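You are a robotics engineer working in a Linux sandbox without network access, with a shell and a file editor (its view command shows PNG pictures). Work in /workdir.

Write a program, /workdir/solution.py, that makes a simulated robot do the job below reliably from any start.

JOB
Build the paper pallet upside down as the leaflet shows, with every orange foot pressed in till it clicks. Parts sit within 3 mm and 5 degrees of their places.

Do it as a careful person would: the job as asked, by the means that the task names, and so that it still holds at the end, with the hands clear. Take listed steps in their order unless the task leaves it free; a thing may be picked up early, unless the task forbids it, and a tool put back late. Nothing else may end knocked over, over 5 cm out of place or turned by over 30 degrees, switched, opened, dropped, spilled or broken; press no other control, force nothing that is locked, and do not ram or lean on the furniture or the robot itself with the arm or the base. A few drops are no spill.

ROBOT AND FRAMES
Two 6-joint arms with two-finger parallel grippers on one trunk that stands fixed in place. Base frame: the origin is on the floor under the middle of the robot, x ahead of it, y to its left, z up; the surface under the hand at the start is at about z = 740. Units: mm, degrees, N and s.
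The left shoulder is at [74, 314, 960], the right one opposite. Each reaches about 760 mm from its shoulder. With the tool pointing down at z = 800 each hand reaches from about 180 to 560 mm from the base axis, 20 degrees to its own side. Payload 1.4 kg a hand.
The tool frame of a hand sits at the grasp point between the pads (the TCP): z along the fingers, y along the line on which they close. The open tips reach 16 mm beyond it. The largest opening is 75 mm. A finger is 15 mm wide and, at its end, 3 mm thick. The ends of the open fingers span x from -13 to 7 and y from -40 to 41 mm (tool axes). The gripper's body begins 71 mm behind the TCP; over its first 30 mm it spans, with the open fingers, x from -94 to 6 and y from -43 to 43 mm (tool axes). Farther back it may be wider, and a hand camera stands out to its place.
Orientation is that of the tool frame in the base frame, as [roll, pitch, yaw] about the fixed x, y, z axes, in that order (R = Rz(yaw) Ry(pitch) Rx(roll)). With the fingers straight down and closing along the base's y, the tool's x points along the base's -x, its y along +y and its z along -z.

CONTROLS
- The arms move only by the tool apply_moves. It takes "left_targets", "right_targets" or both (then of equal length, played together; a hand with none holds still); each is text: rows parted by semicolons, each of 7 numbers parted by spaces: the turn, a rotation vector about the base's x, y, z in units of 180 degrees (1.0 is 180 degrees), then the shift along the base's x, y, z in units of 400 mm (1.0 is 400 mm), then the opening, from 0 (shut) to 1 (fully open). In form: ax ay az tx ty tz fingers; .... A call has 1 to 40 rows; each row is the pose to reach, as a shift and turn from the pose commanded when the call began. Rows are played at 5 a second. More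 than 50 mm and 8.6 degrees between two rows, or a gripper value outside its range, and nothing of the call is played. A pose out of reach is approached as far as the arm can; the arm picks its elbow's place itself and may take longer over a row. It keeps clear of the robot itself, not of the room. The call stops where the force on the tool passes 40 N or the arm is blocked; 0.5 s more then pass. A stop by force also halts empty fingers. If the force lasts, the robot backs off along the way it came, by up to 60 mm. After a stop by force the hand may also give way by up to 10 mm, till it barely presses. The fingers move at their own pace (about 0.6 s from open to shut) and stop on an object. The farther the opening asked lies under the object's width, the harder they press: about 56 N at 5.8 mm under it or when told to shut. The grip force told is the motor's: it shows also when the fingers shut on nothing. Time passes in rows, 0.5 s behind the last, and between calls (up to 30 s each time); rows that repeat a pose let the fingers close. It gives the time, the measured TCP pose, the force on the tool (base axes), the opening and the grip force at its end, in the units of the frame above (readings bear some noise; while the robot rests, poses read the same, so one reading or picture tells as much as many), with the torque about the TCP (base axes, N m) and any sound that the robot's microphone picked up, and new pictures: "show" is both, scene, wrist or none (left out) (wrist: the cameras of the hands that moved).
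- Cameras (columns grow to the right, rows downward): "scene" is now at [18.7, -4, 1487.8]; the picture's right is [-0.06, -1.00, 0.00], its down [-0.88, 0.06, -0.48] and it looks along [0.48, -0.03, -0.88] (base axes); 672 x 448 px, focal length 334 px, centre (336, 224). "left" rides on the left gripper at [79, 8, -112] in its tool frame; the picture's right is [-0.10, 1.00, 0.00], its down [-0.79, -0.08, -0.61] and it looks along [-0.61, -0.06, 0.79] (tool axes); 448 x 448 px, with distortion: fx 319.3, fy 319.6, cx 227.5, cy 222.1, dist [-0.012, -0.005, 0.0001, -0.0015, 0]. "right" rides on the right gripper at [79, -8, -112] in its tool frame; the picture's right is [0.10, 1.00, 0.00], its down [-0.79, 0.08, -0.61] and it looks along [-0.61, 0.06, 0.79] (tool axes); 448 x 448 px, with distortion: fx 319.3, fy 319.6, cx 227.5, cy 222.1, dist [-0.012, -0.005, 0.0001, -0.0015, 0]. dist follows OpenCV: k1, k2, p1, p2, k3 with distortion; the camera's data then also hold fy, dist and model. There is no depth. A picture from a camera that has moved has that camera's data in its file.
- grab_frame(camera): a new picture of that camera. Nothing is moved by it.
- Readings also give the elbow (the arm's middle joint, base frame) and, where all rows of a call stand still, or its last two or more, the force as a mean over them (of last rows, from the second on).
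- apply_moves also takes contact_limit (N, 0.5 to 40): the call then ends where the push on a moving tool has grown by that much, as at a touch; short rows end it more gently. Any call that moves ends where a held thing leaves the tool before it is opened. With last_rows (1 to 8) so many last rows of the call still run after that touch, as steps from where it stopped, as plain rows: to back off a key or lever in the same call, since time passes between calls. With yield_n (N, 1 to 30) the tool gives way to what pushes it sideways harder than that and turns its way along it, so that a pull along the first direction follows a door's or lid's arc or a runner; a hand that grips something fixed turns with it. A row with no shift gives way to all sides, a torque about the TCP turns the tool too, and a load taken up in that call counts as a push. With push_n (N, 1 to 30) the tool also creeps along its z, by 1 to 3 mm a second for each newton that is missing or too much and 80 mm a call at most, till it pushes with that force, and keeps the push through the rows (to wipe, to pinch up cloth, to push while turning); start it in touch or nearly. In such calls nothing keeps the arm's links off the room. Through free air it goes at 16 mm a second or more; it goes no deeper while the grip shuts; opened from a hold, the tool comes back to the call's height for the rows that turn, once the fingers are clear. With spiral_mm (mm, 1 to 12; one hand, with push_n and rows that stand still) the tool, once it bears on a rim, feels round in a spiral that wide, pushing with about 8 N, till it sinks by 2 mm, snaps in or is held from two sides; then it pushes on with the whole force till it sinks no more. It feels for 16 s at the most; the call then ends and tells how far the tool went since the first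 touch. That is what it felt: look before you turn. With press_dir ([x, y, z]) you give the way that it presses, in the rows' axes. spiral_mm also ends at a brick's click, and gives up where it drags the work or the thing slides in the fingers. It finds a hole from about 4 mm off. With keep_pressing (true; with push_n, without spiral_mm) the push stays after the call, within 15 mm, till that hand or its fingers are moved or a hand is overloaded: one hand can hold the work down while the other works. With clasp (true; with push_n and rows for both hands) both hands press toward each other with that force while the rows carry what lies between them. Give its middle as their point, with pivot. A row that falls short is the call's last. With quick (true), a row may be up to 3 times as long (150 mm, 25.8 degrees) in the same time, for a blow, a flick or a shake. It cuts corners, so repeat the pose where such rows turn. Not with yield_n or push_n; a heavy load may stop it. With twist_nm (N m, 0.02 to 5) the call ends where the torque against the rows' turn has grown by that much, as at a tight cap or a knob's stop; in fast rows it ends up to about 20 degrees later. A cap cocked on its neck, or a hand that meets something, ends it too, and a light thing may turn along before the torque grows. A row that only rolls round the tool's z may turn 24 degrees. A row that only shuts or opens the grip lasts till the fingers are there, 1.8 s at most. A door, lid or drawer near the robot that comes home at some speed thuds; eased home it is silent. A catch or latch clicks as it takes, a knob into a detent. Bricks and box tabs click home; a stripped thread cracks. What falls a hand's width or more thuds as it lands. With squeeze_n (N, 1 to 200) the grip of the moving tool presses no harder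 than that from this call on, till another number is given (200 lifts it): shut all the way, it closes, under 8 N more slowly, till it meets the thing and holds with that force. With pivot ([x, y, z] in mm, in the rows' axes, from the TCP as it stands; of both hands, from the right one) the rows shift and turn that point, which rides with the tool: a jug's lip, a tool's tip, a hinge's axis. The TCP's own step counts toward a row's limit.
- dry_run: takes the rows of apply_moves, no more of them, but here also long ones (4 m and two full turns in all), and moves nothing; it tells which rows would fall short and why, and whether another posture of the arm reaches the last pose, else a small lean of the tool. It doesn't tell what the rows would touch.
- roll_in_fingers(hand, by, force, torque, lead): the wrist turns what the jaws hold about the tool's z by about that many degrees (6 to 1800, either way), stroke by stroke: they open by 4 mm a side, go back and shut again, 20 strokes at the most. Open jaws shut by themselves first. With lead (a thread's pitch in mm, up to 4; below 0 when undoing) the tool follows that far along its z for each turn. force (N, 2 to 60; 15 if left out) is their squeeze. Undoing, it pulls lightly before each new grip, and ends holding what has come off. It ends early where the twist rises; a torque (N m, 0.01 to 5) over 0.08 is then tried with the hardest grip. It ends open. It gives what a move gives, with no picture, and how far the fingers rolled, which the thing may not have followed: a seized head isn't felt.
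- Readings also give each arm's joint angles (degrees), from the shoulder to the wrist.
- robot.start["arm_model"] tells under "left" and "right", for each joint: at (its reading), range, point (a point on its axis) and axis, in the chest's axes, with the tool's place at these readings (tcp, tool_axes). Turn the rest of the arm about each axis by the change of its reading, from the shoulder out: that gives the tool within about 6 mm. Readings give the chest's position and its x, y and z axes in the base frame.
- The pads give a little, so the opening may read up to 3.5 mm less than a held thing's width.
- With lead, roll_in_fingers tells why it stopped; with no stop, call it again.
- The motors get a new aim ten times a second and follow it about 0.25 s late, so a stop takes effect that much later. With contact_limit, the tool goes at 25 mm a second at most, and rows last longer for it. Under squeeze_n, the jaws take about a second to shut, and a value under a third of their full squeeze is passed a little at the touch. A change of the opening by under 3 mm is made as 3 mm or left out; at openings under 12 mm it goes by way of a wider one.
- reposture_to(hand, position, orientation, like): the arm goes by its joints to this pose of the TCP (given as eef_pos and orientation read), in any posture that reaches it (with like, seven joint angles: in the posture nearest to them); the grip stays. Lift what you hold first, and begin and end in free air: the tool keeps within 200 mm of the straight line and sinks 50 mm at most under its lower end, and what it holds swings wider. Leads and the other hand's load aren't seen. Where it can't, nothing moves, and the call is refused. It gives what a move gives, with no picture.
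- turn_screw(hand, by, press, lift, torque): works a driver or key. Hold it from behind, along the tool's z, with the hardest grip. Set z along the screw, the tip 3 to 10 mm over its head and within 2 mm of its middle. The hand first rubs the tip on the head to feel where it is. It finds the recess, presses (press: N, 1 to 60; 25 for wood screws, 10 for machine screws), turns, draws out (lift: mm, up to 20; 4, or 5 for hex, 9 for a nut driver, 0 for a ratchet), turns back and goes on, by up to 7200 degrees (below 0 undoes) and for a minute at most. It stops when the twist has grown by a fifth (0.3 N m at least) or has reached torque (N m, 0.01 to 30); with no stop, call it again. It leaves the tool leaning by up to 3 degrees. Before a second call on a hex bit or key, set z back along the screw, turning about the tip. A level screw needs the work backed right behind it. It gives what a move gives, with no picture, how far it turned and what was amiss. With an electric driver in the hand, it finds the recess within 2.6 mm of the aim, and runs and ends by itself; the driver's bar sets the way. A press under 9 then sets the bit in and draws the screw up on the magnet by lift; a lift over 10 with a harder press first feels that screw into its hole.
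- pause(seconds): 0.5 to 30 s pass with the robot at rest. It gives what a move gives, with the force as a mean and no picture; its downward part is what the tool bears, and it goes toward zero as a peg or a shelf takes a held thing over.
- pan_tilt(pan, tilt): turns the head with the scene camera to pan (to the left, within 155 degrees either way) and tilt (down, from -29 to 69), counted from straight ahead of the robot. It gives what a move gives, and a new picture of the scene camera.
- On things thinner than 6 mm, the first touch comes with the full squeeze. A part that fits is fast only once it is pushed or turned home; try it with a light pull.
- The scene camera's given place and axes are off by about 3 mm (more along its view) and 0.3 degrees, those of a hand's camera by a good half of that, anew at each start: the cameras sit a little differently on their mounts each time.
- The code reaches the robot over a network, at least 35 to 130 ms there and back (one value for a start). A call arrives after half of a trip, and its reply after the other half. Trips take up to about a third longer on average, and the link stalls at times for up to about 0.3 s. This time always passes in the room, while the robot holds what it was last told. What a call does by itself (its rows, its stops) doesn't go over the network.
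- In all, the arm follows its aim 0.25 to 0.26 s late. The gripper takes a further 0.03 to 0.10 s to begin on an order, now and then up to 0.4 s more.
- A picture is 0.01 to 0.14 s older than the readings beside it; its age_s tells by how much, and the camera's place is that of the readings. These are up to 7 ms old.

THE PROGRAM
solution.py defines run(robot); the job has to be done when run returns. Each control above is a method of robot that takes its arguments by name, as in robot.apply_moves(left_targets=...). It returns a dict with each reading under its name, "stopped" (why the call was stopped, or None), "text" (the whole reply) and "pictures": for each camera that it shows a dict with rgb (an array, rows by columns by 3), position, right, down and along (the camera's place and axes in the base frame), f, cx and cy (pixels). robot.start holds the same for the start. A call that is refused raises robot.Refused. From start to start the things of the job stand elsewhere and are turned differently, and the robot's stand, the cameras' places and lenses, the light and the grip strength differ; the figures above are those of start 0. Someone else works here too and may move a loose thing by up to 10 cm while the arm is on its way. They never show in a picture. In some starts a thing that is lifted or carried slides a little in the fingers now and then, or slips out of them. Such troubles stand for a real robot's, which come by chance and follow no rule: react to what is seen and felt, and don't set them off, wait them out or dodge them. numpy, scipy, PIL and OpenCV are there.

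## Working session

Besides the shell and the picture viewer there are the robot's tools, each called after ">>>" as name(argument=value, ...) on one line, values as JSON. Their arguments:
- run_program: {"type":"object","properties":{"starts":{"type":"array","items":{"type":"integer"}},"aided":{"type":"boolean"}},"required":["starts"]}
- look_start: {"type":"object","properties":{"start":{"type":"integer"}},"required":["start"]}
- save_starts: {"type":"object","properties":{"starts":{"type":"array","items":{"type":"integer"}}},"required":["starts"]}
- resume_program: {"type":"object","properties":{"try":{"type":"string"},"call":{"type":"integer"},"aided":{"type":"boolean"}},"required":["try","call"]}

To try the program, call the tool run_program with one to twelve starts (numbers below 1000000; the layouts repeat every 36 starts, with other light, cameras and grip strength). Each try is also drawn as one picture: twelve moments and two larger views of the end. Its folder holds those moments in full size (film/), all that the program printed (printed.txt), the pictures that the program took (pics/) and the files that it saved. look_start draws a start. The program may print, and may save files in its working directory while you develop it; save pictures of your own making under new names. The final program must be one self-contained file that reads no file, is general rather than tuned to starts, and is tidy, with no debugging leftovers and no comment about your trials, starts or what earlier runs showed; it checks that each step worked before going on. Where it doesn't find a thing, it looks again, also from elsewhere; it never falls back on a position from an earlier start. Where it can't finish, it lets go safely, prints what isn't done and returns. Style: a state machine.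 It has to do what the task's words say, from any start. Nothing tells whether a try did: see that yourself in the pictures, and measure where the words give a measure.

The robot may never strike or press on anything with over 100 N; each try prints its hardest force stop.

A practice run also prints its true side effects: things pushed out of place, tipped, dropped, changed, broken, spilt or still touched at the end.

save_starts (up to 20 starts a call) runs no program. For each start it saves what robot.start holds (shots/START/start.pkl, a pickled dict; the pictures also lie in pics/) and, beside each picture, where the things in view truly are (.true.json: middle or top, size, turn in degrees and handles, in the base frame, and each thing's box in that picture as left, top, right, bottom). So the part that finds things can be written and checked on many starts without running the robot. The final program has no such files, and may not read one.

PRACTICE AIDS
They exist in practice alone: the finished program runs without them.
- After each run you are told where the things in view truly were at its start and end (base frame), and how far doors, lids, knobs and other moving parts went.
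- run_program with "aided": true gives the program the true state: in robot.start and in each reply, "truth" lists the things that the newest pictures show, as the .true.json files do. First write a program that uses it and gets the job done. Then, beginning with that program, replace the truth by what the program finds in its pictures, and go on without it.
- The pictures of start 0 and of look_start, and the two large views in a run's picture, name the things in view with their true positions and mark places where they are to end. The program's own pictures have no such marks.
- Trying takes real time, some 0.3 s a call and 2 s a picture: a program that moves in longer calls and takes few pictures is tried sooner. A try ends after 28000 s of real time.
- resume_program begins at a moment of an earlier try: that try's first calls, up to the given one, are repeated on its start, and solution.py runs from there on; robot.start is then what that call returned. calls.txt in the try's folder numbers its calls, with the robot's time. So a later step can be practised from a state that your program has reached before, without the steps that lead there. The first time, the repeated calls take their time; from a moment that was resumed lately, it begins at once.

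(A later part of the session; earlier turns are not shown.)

>>> resume_program(try="038_start152", call=676, aided=true)

```text
start 152: the program ran to its end; ended at 1438 s after 141 calls; force stops 0; side effects: none; picture: runs/040_start152/film.png
truly, at the start (base frame, mm): pallet deck middle [525.0, -30.0, 750.0], turned -90.0 degrees; pallet core middle [336.0, 51.0, 770.0], turned -86.0 degrees; pallet core middle [375.0, 307.0, 770.0], turned 69.0 degrees; pallet core middle [420.0, 474.0, 770.0], turned 155.0 degrees; pallet core middle [704.0, 220.0, 770.0], turned -68.0 degrees; pallet core middle [352.0, 464.0, 770.0], turned -177.0 degrees; pallet core middle [486.0, 234.0, 770.0], turned -28.0 degrees; pallet runner middle [485.0, -293.0, 748.0], turned -93.0 degrees; pallet runner middle [535.0, -388.0, 748.0], turned -85.0 degrees; pallet foot middle [463.0, 391.0, 761.0], turned 101.0 degrees; pallet foot middle [569.0, 370.0, 761.0], turned 26.0 degrees; pallet foot middle [572.0, 238.0, 761.0], turned 136.0 degrees; pallet foot middle [731.0, 102.0, 761.0], turned 179.0 degrees; pallet foot middle [707.0, 313.0, 761.0], turned -20.0 degrees; pallet foot middle [721.0, 434.0, 761.0], turned 65.0 degrees
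truly, at the end (base frame, mm): pallet deck middle [494.0, -32.0, 750.0], turned -90.0 degrees; pallet core middle [384.0, 128.0, 780.0], turned -139.0 degrees; pallet core middle [604.0, -32.0, 780.0], turned 46.0 degrees; pallet core middle [605.0, -192.0, 780.0], turned -161.0 degrees; pallet core middle [384.0, -32.0, 780.0], turned 131.0 degrees; pallet core middle [603.0, 127.0, 780.0], turned -15.0 degrees; pallet runner middle [495.0, -32.0, 812.0], turned -90.0 degrees; pallet runner middle [493.0, 127.0, 812.0], turned -90.0 degrees; pallet runner middle [495.0, -192.0, 812.0], turned 90.0 degrees; pallet foot middle [604.0, 128.0, 791.0], turned -135.0 degrees; pallet foot middle [384.0, -192.0, 791.0], turned 59.0 degrees; pallet foot middle [384.0, 128.0, 791.0], turned 113.0 degrees; pallet foot middle [604.0, -33.0, 793.0], turned 50.0 degrees; pallet foot middle [384.0, -32.0, 791.0], turned 149.0 degrees; pallet foot middle [604.0, -192.0, 793.0], turned -161.0 degrees; pallet leaflet middle [892.0, 68.0, 873.0], turned -91.0 degrees
calls 141 robot s 1437.8 real s 102 cpu 7
```

```bash
cd /workdir && grep "AT\|TRIAL\|CALL" runs/040_start152/log.txt | cut -c1-130
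```

```text
5 TRIAL 604 -190 right
8    AT 22 read [ 3.5  1.9 28.3] seen [ 4.5  2.3 28.5] [-8.5 -1.9 -1.1]
13    AT 7 read [ 0.8 -0.5  5.6] seen [1.1 0.4 5.2] [8.  1.8 0.2]
16    AT light read [5.4 0.5 2.7] seen [6.3 1.2 3.4] [-1.8  0.3  1. ]
19    AT 12 read [ 6.8  0.5 -0.6] seen [7.4 1.3 2.4] [ 0.   0.7 13.6]
22    AT 16 read [ 6.4  0.3 -2.6] seen [8.4 1.8 1.6] [-5.2 -0.9 17.2]
25    AT 20 read [ 7.   0.3 -3.2] seen [9.5 1.5 1.3] [-2.6  0.9 20.2]
29 TRIAL 604 -30 right
32    AT 22 read [-0.6 -0.8 24. ] seen [-0.2  0.8 23.4] [-6.2 -3.  -0.5]
35    AT 7 read [ 1.4 -0.2  6.5] seen [2.6 1.7 5.4] [6.4 3.  0.9]
38    AT light read [5.1 1.8 3.1] seen [6.6 3.9 2. ] [6.7 3.1 0.8]
41    AT 12 read [3.8 1.1 0.1] seen [6.2 3.4 1. ] [ 0.3 -0.4  8.6]
44    AT 16 read [ 3.8  0.8 -2.3] seen [6.2 3.8 1.2] [-2.3 -0.8 10.9]
47    AT 20 read [ 8.   2.8 -3.4] seen [10.7  5.9 -0.4] [-0.5  1.2 16.6]
51 TRIAL 384 -30 right
54    AT 22 read [ 5.7 -0.2 25.2] seen [ 6.4 -0.2 24.9] [ 0.3 -0.2  2. ]
59    AT 7 read [ 2.5 -0.7  8.3] seen [2.8 0.2 7.4] [ 0.7 -0.9  2.3]
62    AT light read [5.7 2.4 4. ] seen [6.  2.6 3.4] [ 0.3 -0.5  2.7]
65    AT 12 read [5.7 2.8 0.9] seen [6.8 3.5 2.3] [-0.5 -0.3 13.9]
66    CALL apply_moves {} {'heard': 'snap'}
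68    AT 16 read [ 5.2  2.3 -0.4] seen [6.3 2.8 2.2] [-1.1 -1.2 21.3]
71    AT 20 read [ 5.   2.2 -0.8] seen [6.4 2.9 2.7] [-1.7 -1.2 23.6]
75 TRIAL 384 -190 right
78    AT 22 read [ 4.3 -0.1 24.2] seen [ 4.6 -0.8 23.6] [ 0.7 -1.6  1.8]
81    AT 7 read [3.7 0.4 8.1] seen [ 3.7 -0.3  7.4] [-0.1 -1.   1.7]
84    AT light read [8.  1.9 4.3] seen [8.3 1.4 3.5] [0.3 0.3 5.3]
87    AT 12 read [7.  1.4 1.6] seen [7.9 1.8 2.9] [ 0.8  0.5 17.2]
88    CALL apply_moves {} {'heard': 'snap'}
90    AT 16 read [6.5 0.8 0.7] seen [7.7 1.4 2.9] [ 0.6  0.5 22.2]
93    AT 20 read [ 4.2  0.2 -0.9] seen [6.5 1.2 2.6] [-0.7 -0.5 25.1]
97 TRIAL 604 -190 right
100    AT 22 read [ 1.6  0.9 24.2] seen [ 2.8  0.9 24.2] [-6.   0.  -0.4]
103    AT 7 read [2.9 1.4 8.1] seen [3.8 1.5 7.8] [8.9 1.2 0. ]
106    AT light read [ 8.7  2.6 10.6] seen [ 9.4  2.3 10.2] [4.5 0.6 0.9]
109    AT 12 read [2.5 1.1 1. ] seen [4.2 1.2 3. ] [ 3.3  0.3 10.6]
112    AT 16 read [ 2.5  1.  -0.1] seen [4.4 1.3 2.8] [-0.6  0.8 13. ]
115    AT 20 read [ 3.2  1.  -2.2] seen [5.  1.5 2.5] [-4.6 -0.8 15. ]
119 TRIAL 604 -30 right
122    AT 22 read [-2.4 -1.1 26.1] seen [-1.5 -0.9 25.4] [-9.5 -4.3 -0.4]
127    AT 7 read [ 1.1 -0.5  5. ] seen [ 2.2 -0.5  3.7] [8.5 4.5 0.3]
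130    AT light read [6.5 2.2 4.9] seen [8.1 2.8 3.7] [6.6 2.5 0.7]
133    AT 12 read [ 5.4  1.5 -0.2] seen [7.8 2.6 1.5] [0.2 0.9 8.4]
136    AT 16 read [ 7.4  2.4 -2.4] seen [9.8 3.5 0.7] [ 0.2  2.  12.8]
139    AT 20 read [ 7.3  2.2 -3.2] seen [9.5 3.2 0.7] [-2.1  0.2 16.7]
```

```bash
cd /workdir && cat src/d_view.py && sed -n 110,200p src/c_parts.py
```

```text
# ---------------------------------------------------------------- pictures

CLIPPING = (230, 244)


def paint(plane, pixels, value):
    """Fills the convex hull of these pixels."""
    cv2.fillConvexPoly(plane, cv2.convexHull(np.round(pixels * 8).astype(np.int32)), value, shift=3)


class View:
    """A picture with its camera's lens and pose, and its colours made independent of brightness."""

    def __init__(self, picture):
        axes = np.array([picture["right"], picture["down"], picture["along"]], float).T
        self.camera = pose(picture["position"], Rotation.from_matrix(axes).as_matrix())
        self.focus = float(picture["f"])
        self.lens = np.array([[self.focus, 0, picture["cx"]], [0, picture.get("fy", self.focus), picture["cy"]], [0, 0, 1]])
        self.bend = np.array(picture.get("dist", np.zeros(5)), float)
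        raw = cv2.GaussianBlur(np.asarray(picture["rgb"], np.float32), (0, 0), 0.6)
        self.rgb, self.burnt = self._balanced(self._unclipped(raw)), raw[..., 1] > CLIPPING[0]
        self.free = np.zeros(self.rgb.shape[:2], np.uint8)
        self.free[2:-2, 2:-2] = 1
        log = np.log(self.rgb + 6)
        self.warmth = log[..., 0] - log[..., 2]
        self.redness = log[..., 0] - log[..., 1]
        self.light = log[..., 1]

    @staticmethod
    def _unclipped(rgb):
        """Guesses the red and the green of sunlit card and plastic, where they are too bright for the camera."""
        red, green, blue = rgb.transpose(2, 0, 1)
        clipped = ramp(red, *CLIPPING) * ramp(red - blue, -5, 1)
        green = green + clipped * ramp(green, *CLIPPING) * np.maximum(1.4 * blue - green, 0)
        redness = np.interp(np.log((green + 6) / (blue + 6)), [0, 0.35, 0.6, 0.8], [0, 0.19, 0.4, 0.7])
        red = red + clipped * np.maximum(green * np.exp(redness) - red, 0)
        return np.dstack([red, green, blue]).astype(np.float32)

    @staticmethod
    def _balanced(rgb):
        """Takes out the colour cast, as far as the blue table shows it."""
        red, green, blue = np.log(rgb[::3, ::3].reshape(-1, 3).T + 6)
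        table = (red - blue < -0.1) & (red - green < -0.03) & (green > 3.3)
        if table.sum() < 600:
            return rgb
        warmer = np.clip(-0.37 - np.percentile((red - blue)[table], 25), -0.08, 0.2)
        redder = np.clip(-0.19 - np.percentile((red - green)[table], 25), -0.04, 0.08)
        return rgb * np.exp([redder, 0, redder - warmer]).astype(np.float32)

    @property
    def eye(self):
        return self.camera[:3, 3]

    def pixels(self, points):
        local = (points - self.eye) @ self.camera[:3, :3]
        depth = np.maximum(local[..., 2], 1)
        x, y = np.clip(local[..., 0] / depth, -2, 2), np.clip(local[..., 1] / depth, -2, 2)
        k1, k2, p1, p2, k3 = self.bend
        r = x * x + y * y
        scale = 1 + r * (k1 + r * (k2 + r * k3))
        bent = np.stack([x * scale + 2 * p1 * x * y + p2 * (r + 2 * x * x),
                         y * scale + 2 * p2 * x * y + p1 * (r + 2 * y * y)], axis=-1)
        return bent * np.diag(self.lens)[:2] + self.lens[:2, 2]

    def rays(self, pixels):
        flat = cv2.undistortPoints(np.asarray(pixels, float).reshape(-1, 1, 2), self.lens, self.bend)[:, 0]
        return unit(np.c_[flat, np.ones(len(flat))]) @ self.camera[:3, :3].T

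    def on_level(self, pixels, height):
        rays = self.rays(pixels)
        return self.eye + rays * ((height - self.eye[2]) / np.minimum(rays[:, 2], -0.05))[:, None]

    @staticmethod
    def sample(plane, pixels, mode=cv2.INTER_LINEAR):
        grid = np.ascontiguousarray(pixels if pixels.ndim == 3 else pixels[None], np.float32)
        values = cv2.remap(plane, grid, None, mode)
        return values if pixels.ndim == 3 else values[0]

    def sees(self, pixels):
        return self.sample(self.free, pixels, cv2.INTER_NEAREST) > 0

    def shape_of(self, hulls):
        """The mask of the pixels that these convex hulls cover."""
        mask = np.zeros_like(self.free)
        for hull in hulls:
            paint(mask, self.pixels(hull), 1)
        return mask

    def covered_by(self, part):
        """The mask of the pixels that a part covers; one can see through a runner's holes."""
        mask = self.shape_of(part.hulls())
        for x in (-HOLE_OUT, HOLE_OUT) if part.kind == "runner" else ():
            top, bottom = (self.shape_of([carry(part.at, circle(np.array([x, 0, z]), RUNNER_HOLE, 24, 0)[:, :3])])
                           for z in (RUNNER_HALF[2], RUNNER_BORE_DEPTH - RUNNER_HALF[2]))
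            mask[(top & bottom) > 0] = 0
        return mask

    def edge_offsets(self, points, normals, kinds, reach):
        """Seeks each edge across its run. Gives which were found, and how far outward they lie, in pixels."""
        at = self.pixels(points)
        out = unit(self.pixels(points + 0.1 * normals) - at)
        steps = np.arange(-reach - 2.5, reach + 2.6, 0.5)
        line = at[:, None] + out[:, None] * steps[:, None]
        beside = np.c_[-out[:, 1], out[:, 0]][:, None]
        profile = sum(self.sample(self.rgb, line + k * beside) for k in (-1, 0, 1)) / 3
        free = self.sees(line)
        inner = (profile[:, :-10] + profile[:, 1:-9] + profile[:, 2:-8] + profile[:, 3:-7]) / 4
        outer = (profile[:, 7:-3] + profile[:, 8:-2] + profile[:, 9:-1] + profile[:, 10:]) / 4
        score = edge_scores(np.log(inner + 6), np.log(outer + 6), kinds) * (free[:, :-10] & free[:, 10:])
        best = (score * (1 - 0.4 * (steps[5:-5] / reach) ** 2)).argmax(axis=1)
        each = np.arange(len(points))
        slope = ((profile[:, :-2] - profile[:, 2:]) * (inner - outer)[each, best][:, None]).sum(axis=2)
        near = best[:, None] + 4 + np.arange(-3, 4)
        weight = np.maximum(slope[each[:, None], near], 0) ** 2 + 1e-9
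        contrast = np.log((inner[each, best].sum(axis=1) + 18) / (outer[each, best].sum(axis=1) + 18))
        offset = (weight * steps[1:-1][near]).sum(axis=1) / weight.sum(axis=1) - BLEED[kinds] - 0.25 * contrast
        found = self.rays(at + out * offset[:, None])
        return score[each, best] > 0.12, self.focus * (found * normals).sum(axis=1)


def ramp(value, low, high):
    return np.clip((value - low) / (high - low), 0, 1)


def edge_scores(inner, outer, kinds):
    """How well the step between two log colours suits each kind of edge."""
    step = inner - outer
    warmer, redder, brighter = step[..., 0] - step[..., 2], step[..., 0] - step[..., 1], step[..., 1]
    warmth, redness = inner[..., 0] - inner[..., 2], inner[..., 0] - inner[..., 1]
    card = ramp(warmth, 0.1, 0.3) * ramp(redness, 0.62, 0.5)
    orange, pink = ramp(redness, 0.35, 0.5) * 1.5 * redder, 1.5 * redness - 0.5 * warmth
    glare = np.maximum(3.75 * redder - 1.25 * warmer, 0.5 * brighter) * ramp(pink, -0.02, 0.06) * ramp(warmth, 0.1, 0.25)
    choices = {
        WARM: card * (0.8 * warmer + 0.3 * step[..., 0]),
        BRIGHT: card * brighter,
        DISC: card * warmer,
        ORANGE: orange,
        GLOSS: np.maximum(orange, glare),
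        PALE: card * (0.8 * brighter + 0.25 * step[..., 0]),
        TUBE: card * np.maximum(warmer, 0.6 * np.abs(brighter) + np.maximum(redder, -2.2 * redder)),
        BORE: card * brighter * ramp(warmth - warmer, 0.0, 0.15),
    }
    return np.choose(kinds[:, None], [choices[kind] for kind in EDGE_KINDS])


class Freedom:
    """A way in which parts may lie off their assumed poses: twists about a centre, scaled to one sigma."""

    def __init__(self, parts, centre, twists):
        self.parts, self.centre, self.twists = parts, np.array(centre, float), np.array(twists, float).reshape(-1, 6).T

    @classmethod
    def level(cls, parts, shift, turn, lift=0.0, tilt=0.0):
        spread = np.diag([shift, shift, lift, tilt, tilt, turn])
        return cls(parts, parts[0].place, spread[np.diag(spread) > 0])

    def motion(self, amounts):
        return nudged(pose(self.centre), self.twists @ amounts) @ pose(-self.centre)

    def velocities(self, points):
        turns = np.radians(self.twists[3:].T)
        return self.twists[:3].T + np.cross(turns, (points - self.centre)[:, None])


class Fit:
    """Fits the edges of parts to a picture. A freedom whose parts are None belongs to the camera."""

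    EDGE_NOISE = 0.8

    def __init__(self, view, parts, freedoms, screens=()):
        self.view, self.parts, self.freedoms, self.screens = view, parts, freedoms, list(screens)
        self.first_camera = view.camera.copy()
        self.first_poses = [part.at.copy() for part in parts]
        ends = np.cumsum([0] + [f.twists.shape[1] for f in freedoms])
        self.spans = [slice(a, b) for a, b in zip(ends, ends[1:])]
        self.amounts = np.zeros(ends[-1])
        self.doubt = np.eye(ends[-1])
        self.shown, self.matched = np.zeros(len(parts)), np.zeros(len(parts))

    def apply(self, amounts):
        self.amounts = amounts
        self.view.camera = self.first_camera
        for part, at in zip(self.parts, self.first_poses):
            part.at = at
        for freedom, span in list(zip(self.freedoms, self.spans))[::-1]:
            motion = freedom.motion(amounts[span])
            if freedom.parts is None:
                self.view.camera = motion @ self.view.camera
            for part in freedom.parts or ():
                part.at = motion @ part.at

    def undo(self):
        self.apply(np.zeros(len(self.amounts)))

    def visible_edges(self):
        """Edge points in sight with their normals, kinds, parts' numbers and velocities per freedom."""
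        eye, found = self.view.eye, []
        for number, part in enumerate(self.parts):
            points, _, normals, kinds = part.edges(eye)
            keep = self.view.sees(self.view.pixels(points)) if len(points) else np.zeros(0, bool)
            if not keep.any():
                continue
            points, normals, kinds = points[keep], normals[keep], kinds[keep]
            keep = np.ones(len(points), bool)
            for other in self.parts + self.screens:
                if other is not part:
                    alike = other.kind == part.kind and part.kind != "runner"
                    keep &= ~other.hides(eye, points, -0.5 if other.kind == "deck" else 1.5, np.inf if alike else -2.5)
            speeds = np.zeros((len(points), len(self.amounts), 3))
            for freedom, span in zip(self.freedoms, self.spans):
                if freedom.parts is None:
                    speeds[:, span] = -freedom.velocities(points)
                elif part in freedom.parts:
                    speeds[:, span] = freedom.velocities(points)
            found.append([a[keep] for a in (points, normals, kinds, np.full(len(points), number), speeds)])
        if sum(len(f[0]) for f in found) < 6:
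            return None
        return [np.concatenate(column) for column in zip(*found)]

    def search(self, blur=3.0, rounds=6):
        """Finds the rough match from far off, by the colours on either side of the edges."""
        view, random = self.view, np.random.default_rng(0)
        planes = np.dstack([ramp(view.warmth, 0.15, 0.45) * ramp(view.redness, 0.62, 0.5), ramp(view.redness, 0.45, 0.6),
                            0.7 * view.light]).astype(np.float32)
        weights = {WARM: (1, 0, 0.2), BRIGHT: (0.3, 0, 0.8), DISC: (1, 0, 0), ORANGE: (0, 1, 0),
                   GLOSS: (0, 1, 0.3), PALE: (0.5, 0, 0.8), TUBE: (1, 0, 0), BORE: (0, 0, 0.8)}
        weights = np.array([weights[kind] for kind in EDGE_KINDS], np.float32)
        best = self.amounts[None] + random.normal(size=(900, len(self.amounts)))
        best[0] = self.amounts
        for round_ in range(rounds):
            edges = self.visible_edges()
            if edges is None:
                return self
            points, normals, kinds, _, speeds = edges
            width = max(1.0, blur * 0.8 ** round_)
            soft = cv2.GaussianBlur(planes, (0, 0), width * 0.7)
            out = unit(view.pixels(points + 0.1 * normals) - view.pixels(points)) * (width + 0.5)
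            at = view.pixels(points + np.tensordot(best - self.amounts, speeds, (1, 1)))
            step = ((view.sample(soft, at - out) - view.sample(soft, at + out)) * weights[kinds]).sum(axis=2)
            score = (np.clip(step, -0.3, 0.7) * (view.sees(at - out) & view.sees(at + out))).sum(axis=1)
            best = best[np.argsort(0.25 * (best ** 2).sum(axis=1) - score)[:16]]
            self.apply(best[0])
            picks = random.integers(0, 16, (3, 250))
            best = np.vstack([best, best[picks[0]] + 0.6 * (best[picks[1]] - best[picks[2]])
                              + random.normal(size=(250, len(self.amounts))) * 0.25 * 0.6 ** round_])
        return self

    def refine(self, reaches=(6, 4, 3, 2, 2)):
        """Robust least squares on the edges found within these numbers of pixels."""
        prior = np.eye(len(self.amounts))
        for reach in reaches:
            edges = self.visible_edges()
            if edges is None:
                self.shown[:], self.matched[:], self.doubt = 0, 0, prior
                break
            points, normals, kinds, owners, speeds = edges
            found, offsets = self.view.edge_offsets(points, normals, kinds, reach)
            scale = self.view.focus / np.linalg.norm(points - self.view.eye, axis=1)
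            slopes = (speeds * normals[:, None]).sum(axis=2) * scale[:, None]
            step = np.zeros(len(self.amounts))
            for width in (reach, reach * 0.6, reach * 0.4, max(reach * 0.3, 1.0)):
                weight = found / (1 + ((offsets - slopes @ step) / width) ** 2) ** 2 / self.EDGE_NOISE ** 2
                self.doubt = np.linalg.inv(slopes.T @ (slopes * weight[:, None]) + prior)
                step = self.doubt @ (slopes.T @ (weight * offsets) - self.amounts)
            self.apply(self.amounts + step)
            good = found & (np.abs(offsets - slopes @ step) < 1.0)
            behind = self.view.sample(self.view.warmth, self.view.pixels(points + 3 * normals / scale[:, None]))
            telling = np.where((kinds == TUBE) & (behind > 0.15), 0.3, 1)
            self.shown = np.bincount(owners, telling, len(self.parts))
            self.matched = np.bincount(owners, telling * good, len(self.parts))
            self.debug = (points, normals, kinds, owners, found, offsets - slopes @ step)  #DEV
        return self

    def share(self, part):
        """The share of the part's visible edges that were matched."""
        number = self.parts.index(part)
        return self.matched[number] / max(self.shown[number], 8)

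    def count(self, part):
        return self.matched[self.parts.index(part)]

    def contradicts(self, part):
        """Whether much of the part should be in sight, and isn't there."""
        return self.shown[self.parts.index(part)] >= 25 and self.share(part) < 0.35

    def covariance(self, freedom):
        span = self.spans[self.freedoms.index(freedom)]
        return freedom.twists @ self.doubt[span, span] @ freedom.twists.T


def best_fit(view, part, freedoms, screens):
    """Fits one part with ever wider freedoms till it matches, searching for the last; gives the share matched."""
    start, best = part.at, (0.0, part.at)
    for freedom in freedoms:
        part.at = start
        fit = Fit(view, [part], [freedom], screens)
        share = (fit.search() if freedom is freedoms[-1] else fit).refine((5, 4, 3, 2, 2)).share(part)
        say("      fit", round(share, 2), fit.shown, twist_between(start, part.at))  #DEV
        if share > max(best[0] + 0.07, 0.6 if freedom is freedoms[-1] else 0.45):
            best = (share, part.at)
            note("part", view, fit)  #DEV
        if best[0] > 0.8:
            break
    part.at = best[1]
    return best[0]
        """The pose in which the part comes to rest when it is let go on a level surface."""
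        lean = angle_between(self.axis, UP)
        lean = min(lean, 180 - lean) if self.kind == "core" else lean
        tilt, height = min(RESTS[self.kind], key=lambda rest: abs(rest[0] - lean))
        way = self.axis if 0 < tilt < 180 else self.at[:3, 0]
        return pose(np.r_[self.place[:2], floor + height], rot_z(heading(way)) @ rot_y(tilt))

    def propped(self):
        """The poses, higher or with one end higher, that look much alike from where the part was first seen."""
        if self.seen_from is None:
            return []
        half = self.at[:3, 0] * RUNNER_HALF[0] if self.kind == "runner" else self.axis * FOOT_HALF
        ends = [[end + (self.seen_from - end) * up / (self.seen_from - end)[2] for up in range(-20, 61, 20)]
                for end in (self.place - half, self.place + half)]
        return [pose((a + b) / 2, swing(half, b - a) @ self.at[:3, :3]) for a in ends[0] for b in ends[1]
                if abs(np.linalg.norm(b - a) / np.linalg.norm(2 * half) - 1) < 0.15]

    def bounds(self):
        """The lowest and the highest corner of a box round the part."""
        half = np.max([half + abs(height) * UP for half, height, _ in self.solids], axis=0)
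        reach = np.abs(self.at[:3, :3]) @ half
        return self.place - reach, self.place + reach

    def hides(self, eye, points, grow, beyond):
        back = inverse(self.at)
        return rays_hit(self.solids, carry(back, eye), carry(back, points), grow, beyond)

    def edges(self, eye):
        """Points, directions, outward normals and kinds of the edges seen from the eye."""
        local_eye = carry(inverse(self.at), eye)
        rows = getattr(self, "_%s_edges" % self.kind)(local_eye)
        turn = self.at[:3, :3].T
        points, along = carry(self.at, rows[:, :3]), rows[:, 3:6] @ turn
        normal = unit(np.cross(points - eye, along))
        normal *= np.where((normal * (rows[:, 6:9] @ turn)).sum(axis=1) < 0, -1, 1)[:, None]
        return points, along, normal, rows[:, 9].astype(int)

    @staticmethod
    def _board_edges(half, eye, spacing, free_kind):
        rows = []
        for out in np.array([[1.0, 0, 0], [-1, 0, 0], [0, 1, 0], [0, -1, 0]]):
            middle, run = (out + UP) * half, np.cross(UP, out) * (half - 3)
            wall_seen = (eye - middle) @ out > 0.1 * abs(eye[2])
            rows.append(segment(middle - run, middle + run, out, spacing, BRIGHT if wall_seen else free_kind))
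        return rows

    def _deck_edges(self, eye):
        rows = self._board_edges(DECK_HALF, eye, 10, WARM)
        for hole in [np.array([x, y, DECK_HALF[2]]) for x, y in HOLES]:
            disc = circle(hole - RECESS_DEPTH * UP, DISC_RADIUS, 24, DISC, inward=True)
            at_mouth = disc[:, :3] + (eye - disc[:, :3]) * RECESS_DEPTH / (eye[2] - disc[0, 2])
            rows.append(disc[np.linalg.norm(at_mouth - hole, axis=1) < RECESS_RADIUS - 1.5])
            if np.linalg.norm(eye - hole) < 260:
                rows.append(circle(hole, RECESS_RADIUS, 24, BRIGHT, inward=True))
        return np.vstack(rows)

    def _runner_edges(self, eye):
        rows = self._board_edges(RUNNER_HALF, eye, 6, PALE)
        for x in (-HOLE_OUT, HOLE_OUT):
            rows.append(circle(np.array([x, 0, RUNNER_HALF[2] - CHAMFER / 2]), RUNNER_HOLE + CHAMFER / 2, 24, PALE, inward=True))
        return np.vstack(rows)

    def _outline(self, eye, rims, tubes, kind):
        """The outline of a round part with these rims (height, radius) and walls (from, to, radius)."""
        rows = [circle(height * UP, radius, 32, kind) for height, radius in rims]
        away = max(np.hypot(eye[0], eye[1]), 1e-6)
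        for low, high, radius in tubes:
            if away > radius + 1:
                for sense in (-1, 1):
                    out = rot_z(heading(eye) + sense * math.degrees(math.acos(radius / away)))[:, 0]
                    rows.append(segment(radius * out + low * UP, radius * out + high * UP, out, 4, kind))
        rows = np.vstack(rows)
        normal = unit(np.cross(rows[:, :3] - eye, rows[:, 3:6]))
        normal *= np.sign((normal * (rows[:, :3] - np.clip(rows[:, 2:3], -25, 35) * UP)).sum(axis=1))[:, None]
        rows[:, 6:9] = normal
        return rows[~rays_hit(self.solids, eye, rows[:, :3] + 1.4 * normal)]

    def _core_edges(self, eye):
        rows = [self._outline(eye, [(-CORE_HALF, CORE_RADIUS), (CORE_HALF, CORE_RADIUS)],
                              [(-CORE_HALF, CORE_HALF, CORE_RADIUS)], TUBE)]
        if abs(eye[2]) - CORE_HALF > 0.3 * np.hypot(eye[0], eye[1]):
            rows.append(circle(np.sign(eye[2]) * (CORE_HALF - 0.7) * UP, CORE_BORE, 28, BORE, inward=True))
        return np.vstack(rows)

    def _foot_edges(self, eye):
        rims = [(-FOOT_HALF, SHAFT_RADIUS - 1.5), (FLANGE_UNDER, FLANGE_RADIUS), (FOOT_HALF - 1, FLANGE_RADIUS - 0.3)]
        tubes = [(-FOOT_HALF + 4, FLANGE_UNDER, SHAFT_RADIUS), (FLANGE_UNDER, FOOT_HALF - 1, FLANGE_RADIUS)]
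        rows = self._outline(eye, rims, tubes, ORANGE)
        if eye[2] > FOOT_HALF:
            rows[rows[:, 2] == FOOT_HALF - 1, 9] = GLOSS
        return rows
```

```bash
cd /workdir && cat src/h_planner.py && cat dev/m7.py && cat dev/ed.py
```

```text
# ---------------------------------------------------------------- planning

RELAY_COST, RAKE_COST = 0.9, 0.6
ROLLING_RADIUS, EASY_REACH = 204.0, 570.0
MOST_DECK_SHIFT, MOST_DECK_TURN = 41.0, 18.0
GYRATIONS = {"deck": 190.0, "runner": 130.0}
RAKE_TURNS = np.array([rot_z(yaw) @ rot_y(-lean) @ DOWN @ rot_z(roll)
                       for yaw in (-20, 0, 20) for lean in range(22, 77, 6) for roll in range(-90, 91, 30)])


def dragged(board, point, by):
    """The deck or a runner as it lies once one of its points has been drawn along."""
    lever = np.cross(UP, point - board.place) / GYRATIONS[board.kind]
    shift = np.linalg.solve(np.eye(3) + np.outer(lever, lever), by)
    return Part(board.kind, nudged(board.at, np.r_[shift, 0, 0, math.degrees(lever @ shift / GYRATIONS[board.kind])]))


class Planner:
    """Chooses the next transfer: straight to a slot, by way of a free spot, or to get at a part."""

    def __init__(self, arms, world):
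        self.arms, self.world = arms, world
        self.fetched = []

    def nearest_arm(self, place):
        return min(self.arms, key=lambda arm: np.linalg.norm(place - arm_base(arm.side)))

    def stand(self, part, things, cost=0.0, grasps=None):
        obstacles = [thing for thing in things if thing is not part] + ROBOT_BODY
        return Stand(part, self.arms, grasps or GRASPS[part.kind], obstacles, cost)

    def target(self, slot, things):
        """The stand in a slot. A foot is held so that the camera sees its end and the hole."""
        stand = self.stand(Part(slot.kind, slot.release), things)
        if slot.kind == "foot":
            stand.costs += [np.inf if not -57 < grasp.lean < 15 else 0.04 * max(grasp.lean + 6, 0) for _, grasp in stand.options]
        return stand

    def free_spots(self, things, room):
        """Spots of the table with this much room round them, the roomiest of each patch, with their room."""
        spots = []
        for corner in [np.array([x, y, TABLE]) for x in (300, 440, 580) for y in range(-600, 601, 150)]:
            patch = level_grid(corner, 70, 14).reshape(-1, 3)
            gaps = np.min([thing.distance(patch + 15 * UP) for thing in things + ROBOT_BODY], axis=0)
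            gaps = np.minimum(gaps, depth_inside(self.world.outline, patch) - 30)
            best = (np.minimum(gaps, room + 40) - 0.05 * np.linalg.norm(patch - corner, axis=1)).argmax()
            if gaps[best] > room:
                spots.append((patch[best], gaps[best]))
        return spots

    def relays(self, kind):
        """Stands in which the part is upright and can be taken afresh, also by the other arm."""
        deck, things = self.world.deck, self.world.things
        height = {"core": CORE_HALF, "runner": RUNNER_HALF[2], "foot": FOOT_HALF}[kind]
        lanes = [(a + b) / 2 for a, b in zip(COLUMNS, COLUMNS[1:])]
        poses = [(deck.at @ pose((x, y, DECK_HALF[2] + height), rot_z(90)), 0.3 * (kind == "foot"))
                 for x in lanes for y in ((0,) if kind == "runner" else (-90, 0, 90))]
        if kind != "runner":
            poses += [(pose(spot + height * UP), 0.3 * math.exp((50 - gap) / 20))
                      for spot, gap in self.free_spots(things, 50) if abs(spot[1]) < 520]
        others = [thing for thing in things if thing is not deck]
        return [self.stand(Part(kind, at), things, RELAY_COST + cost) for at, cost in poses
                if clearance(raised(at, 15)[None], part_balls(Part(kind, at)), others)[0] > 12]

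    def route(self, parts, slots):
        """The cost and the first transfer of the best route from one of these parts to one of these slots."""
        things = self.world.things
        if slots[0].kind == "runner" and parts:
            base = arm_base(self.nearest_arm(np.mean([part.place for part in self.world.loose("runner")], axis=0)).side)
            slots = [max(slots, key=lambda slot: np.linalg.norm(slot.at[:3, 3] - base))]
        targets = [self.target(slot, [thing for thing in things if [thing] != parts]) for slot in slots]
        sources = [self.stand(part, things, part.failures) for part in parts]
        sources = [source for source in sources if np.isfinite(source.costs).any()]
        cost, first = cheapest_route(sources, [], targets)
        if sources and cost > 2 * RELAY_COST + 1:
            cost, first = cheapest_route(sources, self.relays(slots[0].kind), targets)
        if first:
            first.slot = next((slot for slot in slots if np.allclose(slot.release, first.goal)), None)
        return cost, first

    def placement(self, part, arm, grasp, take, spots, others):
        """The transfer that sets the part, held at this tool pose, down on the handiest of these spots."""
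        across = unit(take[:3, 1] - part.axis * (take[:3, 1] @ part.axis))
        level = np.array([np.cross(across, part.axis), across, part.axis]) @ part.at[:3, :3]
        rests = [(sense * tilt, height) for tilt, height in RESTS[part.kind][:2] for sense in ((1, -1) if tilt else (1,))]
        rests += [(180, CORE_HALF)] * (part.kind == "core")
        rests = [pose(height * UP, rot_y(tilt) @ level) for tilt, height in rests]
        rests.append(shifted(nearest_pose(part, part.at_rest(0)), -part.place * [1, 1, 0]))
        goals = np.array([pose(spot, rot_z(turn)) @ rest for spot, _ in spots for rest in rests for turn in range(0, 360, 20)])
        puts, out = goals @ inverse(part.at) @ take, (goals[:, :3, 3] - arm_base(arm.side))[:, :2]
        costs = np.repeat([math.exp((48 - gap) / 20) for _, gap in spots], len(goals) // len(spots))
        costs += ((np.linalg.norm(out, axis=1) - 400) / 130) ** 2 + 0.4 * (1 + (unit(out) * goals[:, :2, 2]).sum(axis=1))
        costs += 3.0 * (part.kind == "core") * (np.abs(goals[:, 2, 2]) < 0.5)
        costs += 0.5 * reach_costs(arm, puts, grasp.opening, others + ROBOT_BODY)
        for best in np.argsort(costs)[:np.isfinite(costs).sum()]:
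            if clearance(raised(goals[best], 8)[None], part_balls(part), others)[0] > 0:
                return Transfer(part, arm, grasp, take, puts[best], costs[best], goals[best])
        return None

    def spots_for(self, part, others):
        return self.free_spots(others, 60 if part.kind == "runner" else 48)

    def set_aside(self, hand, grasp):
        """The transfer that frees a hand of what it holds, or None."""
        part = Part(hand.held.kind, hand.tool @ hand.hold)
        others = [thing for thing in self.world.things if thing is not hand.held]
        spots = self.spots_for(part, others)
        return self.placement(part, hand, grasp, hand.tool, spots, others) if spots else None

    def fetch(self, part, things, away_from=None):
        """The transfer that sets the part down where it is easy to take, or None."""
        others = [thing for thing in things if thing is not part]
        stand = Stand(part, self.arms, AWKWARD_GRASPS[part.kind], things + ROBOT_BODY)
        spots = [(spot, gap) for spot, gap in self.spots_for(part, others)
                 if away_from is None or np.linalg.norm(spot - away_from) > 200]
        best, order = None, np.argsort(stand.costs)
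        for option in np.r_[order[:6], order[6:120:8]] if spots else ():
            if stand.costs[option] + 0.3 < (best.cost if best else np.inf):
                transfer = self.placement(part, *stand.options[option], stand.tools[option], spots, others)
                if transfer:
                    transfer.cost += stand.costs[option]
                    best = transfer if best is None or transfer.cost < best.cost else best
        slide = self.runner_pull if part.kind == "runner" else self.rake
        slide = slide(part, others) if away_from is None and not (best and best.cost < 2.2) else None
        return min(filter(None, (best, slide)), key=lambda transfer: transfer.cost, default=None)

    def rake_ways(self, part, home, others):
        """Costs, directions and lengths of the best clear ways home; a lying foot rolls round in a circle."""
        lengths, ways = np.arange(15, 226, 15), []
        if part.kind == "foot" and abs(part.axis[2]) < 0.8:
            apex = pose(part.place - ROLLING_RADIUS * part.axis)
            tracks = [(unit(sense * np.cross(UP, part.axis) + 0.3 * unit(home)), 0.0,
                       [apex @ pose(turn=rot_z(sense * angle)) @ inverse(apex) @ part.at for angle in np.degrees(lengths / ROLLING_RADIUS)])
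                      for sense in (-1, 1)]
        else:
            tracks = [(way, 3 * (way @ part.axis) ** 2, [shifted(part.at, length * way) for length in lengths[:6]])
                      for way in [rot_z(angle) @ unit(home) for angle in range(-48, 49, 12)]]
        for way, cost, poses in tracks:
            gaps = clearance(raised(poses, 8), part_balls(part), others)
            clear = np.cumprod(gaps > min(gaps[0], 2) - 1).sum()
            gains = np.linalg.norm(home) - np.linalg.norm((part.place + home - np.array(poses)[:clear, :3, 3])[:, :2], axis=1)
            if clear >= 3 and gains.max() > 15:
                slow = 0.08 * max(40 - gains[:6].max(), 0) + 0.5 * max(3 - gains[0], 0)
                ways.append((cost + 30 / gains.max() + slow, way, lengths[clear - 1]))
        return sorted(ways, key=lambda way: way[0])[:2]

    def rake(self, part, others):
        """The stroke of the shut fingers, over a far part or in a core's bore, that draws it nearer; or None."""
        arm = self.nearest_arm(part.place)
        home = (arm_base(arm.side) - part.place) * [1, 1, 0]
        if np.linalg.norm(home) < 600:
            return None
        upright, balls, best = abs(part.axis[2]) > 0.8, hand_balls(arm.side, 0), None
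        top = part.place + UP * (part.bounds()[1][2] - part.place[2] if upright else SOLIDS[part.kind][0][0][0])
        by_bore = upright and part.kind == "core"
        hooks = np.array([(-short, 8, 1.5 + short / 8) for short in (0, 4, 8)] if by_bore else
                         [(behind, depth, 25 / behind - depth / 30) for behind in (32, 40, 48, 56) for depth in (3, 10, 17)])
        turns = rot_z(heading(-home)) @ RAKE_TURNS
        for way_cost, way, length in self.rake_ways(part, home, others):
            tips = np.array([pose(top - behind * way - depth * UP, turn) for behind, depth, _ in hooks for turn in turns])
            tools, (behind, depth, costs) = tips @ pose(-FINGER_END * UP), np.repeat(hooks, len(turns), axis=0).T
            costs = RAKE_COST + costs + way_cost + 0.35 * reach_costs(arm, tools, 0, others + ROBOT_BODY)
            options = np.argsort(costs)[:np.isfinite(costs).sum()]
            if len(options) and not by_bore:
                options = options[clearance(tools[options], balls, [part]) > -2]
            for option in options[:60]:
                stroke = 60 if by_bore else min(length + 15, 2 * behind[option])
                twist = np.r_[stroke * way - (21 - depth[option]) * UP, 12 * np.cross(unit(home), UP)]
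                path = np.array([nudged(tips[option], share * twist) for share in np.linspace(0, 1, 13)]) @ pose(-FINGER_END * UP)
                askew = 0 if upright else (first_touch(path, balls, part) - part.place) @ part.axis * (part.axis @ unit(home))
                cost = costs[option] + max(askew, 0) / 12
                if (cost < (best.cost if best else np.inf) and clearance(path[3::3], balls, others).min() > 1
                        and not arm.calibration.overreach(path).any()):
                    best = Transfer(part, arm, STROKE, tools[option], path[-1], cost, shifted(part.at, 0.6 * stroke * way))
        return best

    def ways_to_fetch(self, part):
        """Costs and transfers that bring a part within easy reach, or clear a neighbour out of its way."""
        things, fetch = self.world.things, self.fetch(part, self.world.things)
        again = 2.5 * self.fetched.count(part) + part.failures
        ways = [(fetch.cost + again, fetch)] if fetch else []
        if not fetch or fetch.cost + again > 4:
            others = [other for other in self.world.loose() if 0 < np.linalg.norm(other.place - part.place) < 230]
            for other in sorted(others, key=lambda other: np.linalg.norm(other.place - part.place))[:3]:
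                fetch = self.fetch(other, things, part.place)
                if fetch:
                    freed = self.fetch(part, [thing for thing in things if thing is not other])
                    own = 0.5 * fetch.cost + 2.5 * self.fetched.count(other) + other.failures
                    ways.append((own + again + (freed.cost if freed else 12), fetch))
        return ways

    def walled_in(self):
        """The loose feet that would be much harder to take once cores and runners stand on the deck."""
        world = self.world
        fixed = [thing for thing in world.things if thing.kind not in STEPS] + ROBOT_BODY
        built = [Part(slot.kind, slot.at) for slot in world.slots]

        def cost(foot, obstacles):
            return min(Stand(foot, self.arms, AWKWARD_GRASPS["foot"], obstacles + [foot]).costs.min(), 20)

        return [foot for foot in world.loose("foot") if world.deck.distance(foot.place) < 130 and foot not in self.fetched
                and cost(foot, fixed + built) > max(cost(foot, fixed) + 0.7, 1.8)]

    def in_the_way(self, slots):
        """The loose parts that lie where the parts of these slots have to go."""
        points = np.vstack([carry(raised(slot.at, up), part_balls(slot)[:, :3]) for slot in slots for up in (0, 30)])
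        room = 12 if slots[0].kind == "runner" else 28
        return [part for part in self.world.loose() if part.distance(points).min() < room]

    def next_transfer(self, slots):
        """What to move next so that one of these slots gets filled, or None."""
        fixed = [thing for thing in self.world.things if thing not in self.world.loose()]
        slots = [slot for slot in slots if np.isfinite(self.target(slot, fixed).costs).any()]
        if not slots:
            return None
        ways = [] if self.world.seated() else [way for foot in self.walled_in() for way in self.ways_to_fetch(foot)]
        ways = [way for way in ways if way[0] < 10]
        if not ways:
            parts = self.in_the_way(slots)[:1] or self.world.loose(slots[0].kind)
            ways = [self.route([part for part in parts if part.kind == slots[0].kind], slots)]
            if ways[0][0] > 6.5:
                ways += [(cost + 3.5, fetch) for part in parts for cost, fetch in self.ways_to_fetch(part)]
        cost, best = min(ways, key=lambda way: way[0])
        return best if np.isfinite(cost) else None

    def hardest_slot(self, deck, enough=20.0):
        """The cost of the hardest slot with the deck lying so, up to enough; far out, the arm also presses weakly."""
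        fixed, slots, worst = [deck] + [thing for thing in self.world.things if thing.kind == "leaflet"], pallet_slots(deck), 0.0
        outs = [min(np.linalg.norm((slot.at[:3, 3] - arm_base(side))[:2]) for side in SIDES) for slot in slots]
        for number in np.argsort(outs)[::-1]:
            worst = max(worst, (outs[number] - EASY_REACH) / 20)
            if worst < enough:
                built = [Part(slot.kind, slot.at) for slot in slots[:number]]
                worst = max(worst, self.target(slots[number], fixed + built).costs.min())
        return min(worst, enough)

    def best_pull(self, board, holes, lengths, judge, least):
        """The pull with the shut fingers in a hole of a board that the judge rates best, if below least; else None."""
        others, best = [thing for thing in self.world.things if thing is not board] + ROBOT_BODY, None
        for x, y in holes:
            hole = Part("foot", board.at @ pose((x, y, -FOOT_HALF - 3)))
            hooks = [(arm, np.vstack([grasp.tools(hole, arm.side) for grasp in PRESSES if abs(grasp.lean) < 20]))
                     for arm in self.arms]
            hooks = [(arm, tools, reach_costs(arm, tools, 0, others)) for arm, tools in hooks]
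            hooks = [hook for hook in hooks if np.isfinite(hook[2]).any()]
            for way, length in itertools.product(SPINS[::2, :3, 0], lengths) if hooks else ():
                moved = dragged(board, hole.place, length * way)
                if depth_inside(self.world.outline, carry(moved.at, np.c_[holes, np.zeros(len(holes))])).min() < 10:
                    continue
                cost = 0.004 * length + judge(moved, least - 0.004 * length)
                for arm, tools, costs in hooks if cost < least else ():
                    costs = cost + 0.03 * (costs + reach_costs(arm, shifted(tools, (length + 25) * way), 0, others))
                    if costs.min() < least:
                        least, hook = costs.min(), tools[costs.argmin()]
                        best = Transfer(board, arm, HOOK, hook, shifted(hook, length * way), least, moved.at)
        return best

    def deck_pull(self):
        """If a slot is hardly within reach, the short pull at the deck that helps most; else None."""
        world = self.world
        others = [thing for thing in world.things if thing is not world.deck] + ROBOT_BODY

        def judge(deck, enough):
            change = twist_between(world.deck_found, deck.at)
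            met = [other for other in others if deck.gap_to(other) < (15 if other.kind == "runner" else 3)]
            if (np.linalg.norm(change[:3]) > MOST_DECK_SHIFT or abs(change[5]) > MOST_DECK_TURN or 0.3 * len(met) > enough
                    or any(other.kind not in STEPS for other in met)):
                return np.inf
            return 0.3 * len(met) + self.hardest_slot(deck, enough - 0.3 * len(met))

        least = self.hardest_slot(world.deck) - 0.4
        return self.best_pull(world.deck, HOLES, (40, 30, 20, 10), judge, least) if least > 1.5 else None

    def runner_pull(self, runner, others):
        """The pull that draws a runner out to where the fingers have room to grip it, or None."""
        def judge(moved, enough):
            gaps = clearance(raised([runner.at, moved.at], 8), part_balls(runner), others)
            return np.inf if gaps[1] < min(gaps[0], 2) - 3 else 2 * RAKE_COST + self.stand(moved, others).costs.min()

        return self.best_pull(runner, [(-HOLE_OUT, 0), (HOLE_OUT, 0)], (70, 45), judge, 12.0)

    def press(self, slot):
        """The arm and the tool pose with which to press a foot, with the wrist as near above it as can be; or None."""
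        stand = self.stand(slot.part, self.world.things, grasps=PRESSES)
        wrists = np.array([arm_chain(arm.side, arm.calibration.joints(tool))[1][2]
                           for (arm, _), tool in zip(stand.options, stand.tools)])
        costs = stand.costs + ((wrists - slot.part.place)[:, :2] ** 2).sum(axis=1) / 55 ** 2
        option = costs.argmin()
        return (stand.options[option][0], stand.tools[option]) if np.isfinite(costs[option]) else None
exec(open('/workdir/dev/rv.py').read())
r=Run(sys.argv[1]); ims=[]
for n in map(int,sys.argv[2:]):
  for x in [x for x in r.N if x['n']==n and x['tag']=='part']:
    v,parts=r.get(x); look=r.note(n,'look'); p=parts[0]
    fit=Fit(v,[p],[Freedom.level([p],.01,.01)],[Part(k,a) for k,a in look['parts']]).refine((2,)); k=fit.debug[2]; good=fit.debug[4]&(abs(fit.debug[5])<1)
    print(n,fit.share(p),{int(a):(int(good[k==a].sum()),int((k==a).sum())) for a in set(k)})
    ims.append(draw(v,fit,3)[200:950,400:1000])
sheet(ims)
def sub(p,old,new,n=1):
    p='/workdir/'+p; s=open(p).read(); assert old in s,(p,old); open(p,'w').write(s.replace(old,new,n))
def between(p,a,b,new):
    p='/workdir/'+p; s=open(p).read(); i=s.index(a); j=s.index(b,i) if b else len(s); open(p,'w').write(s[:i]+new+s[j:])
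```

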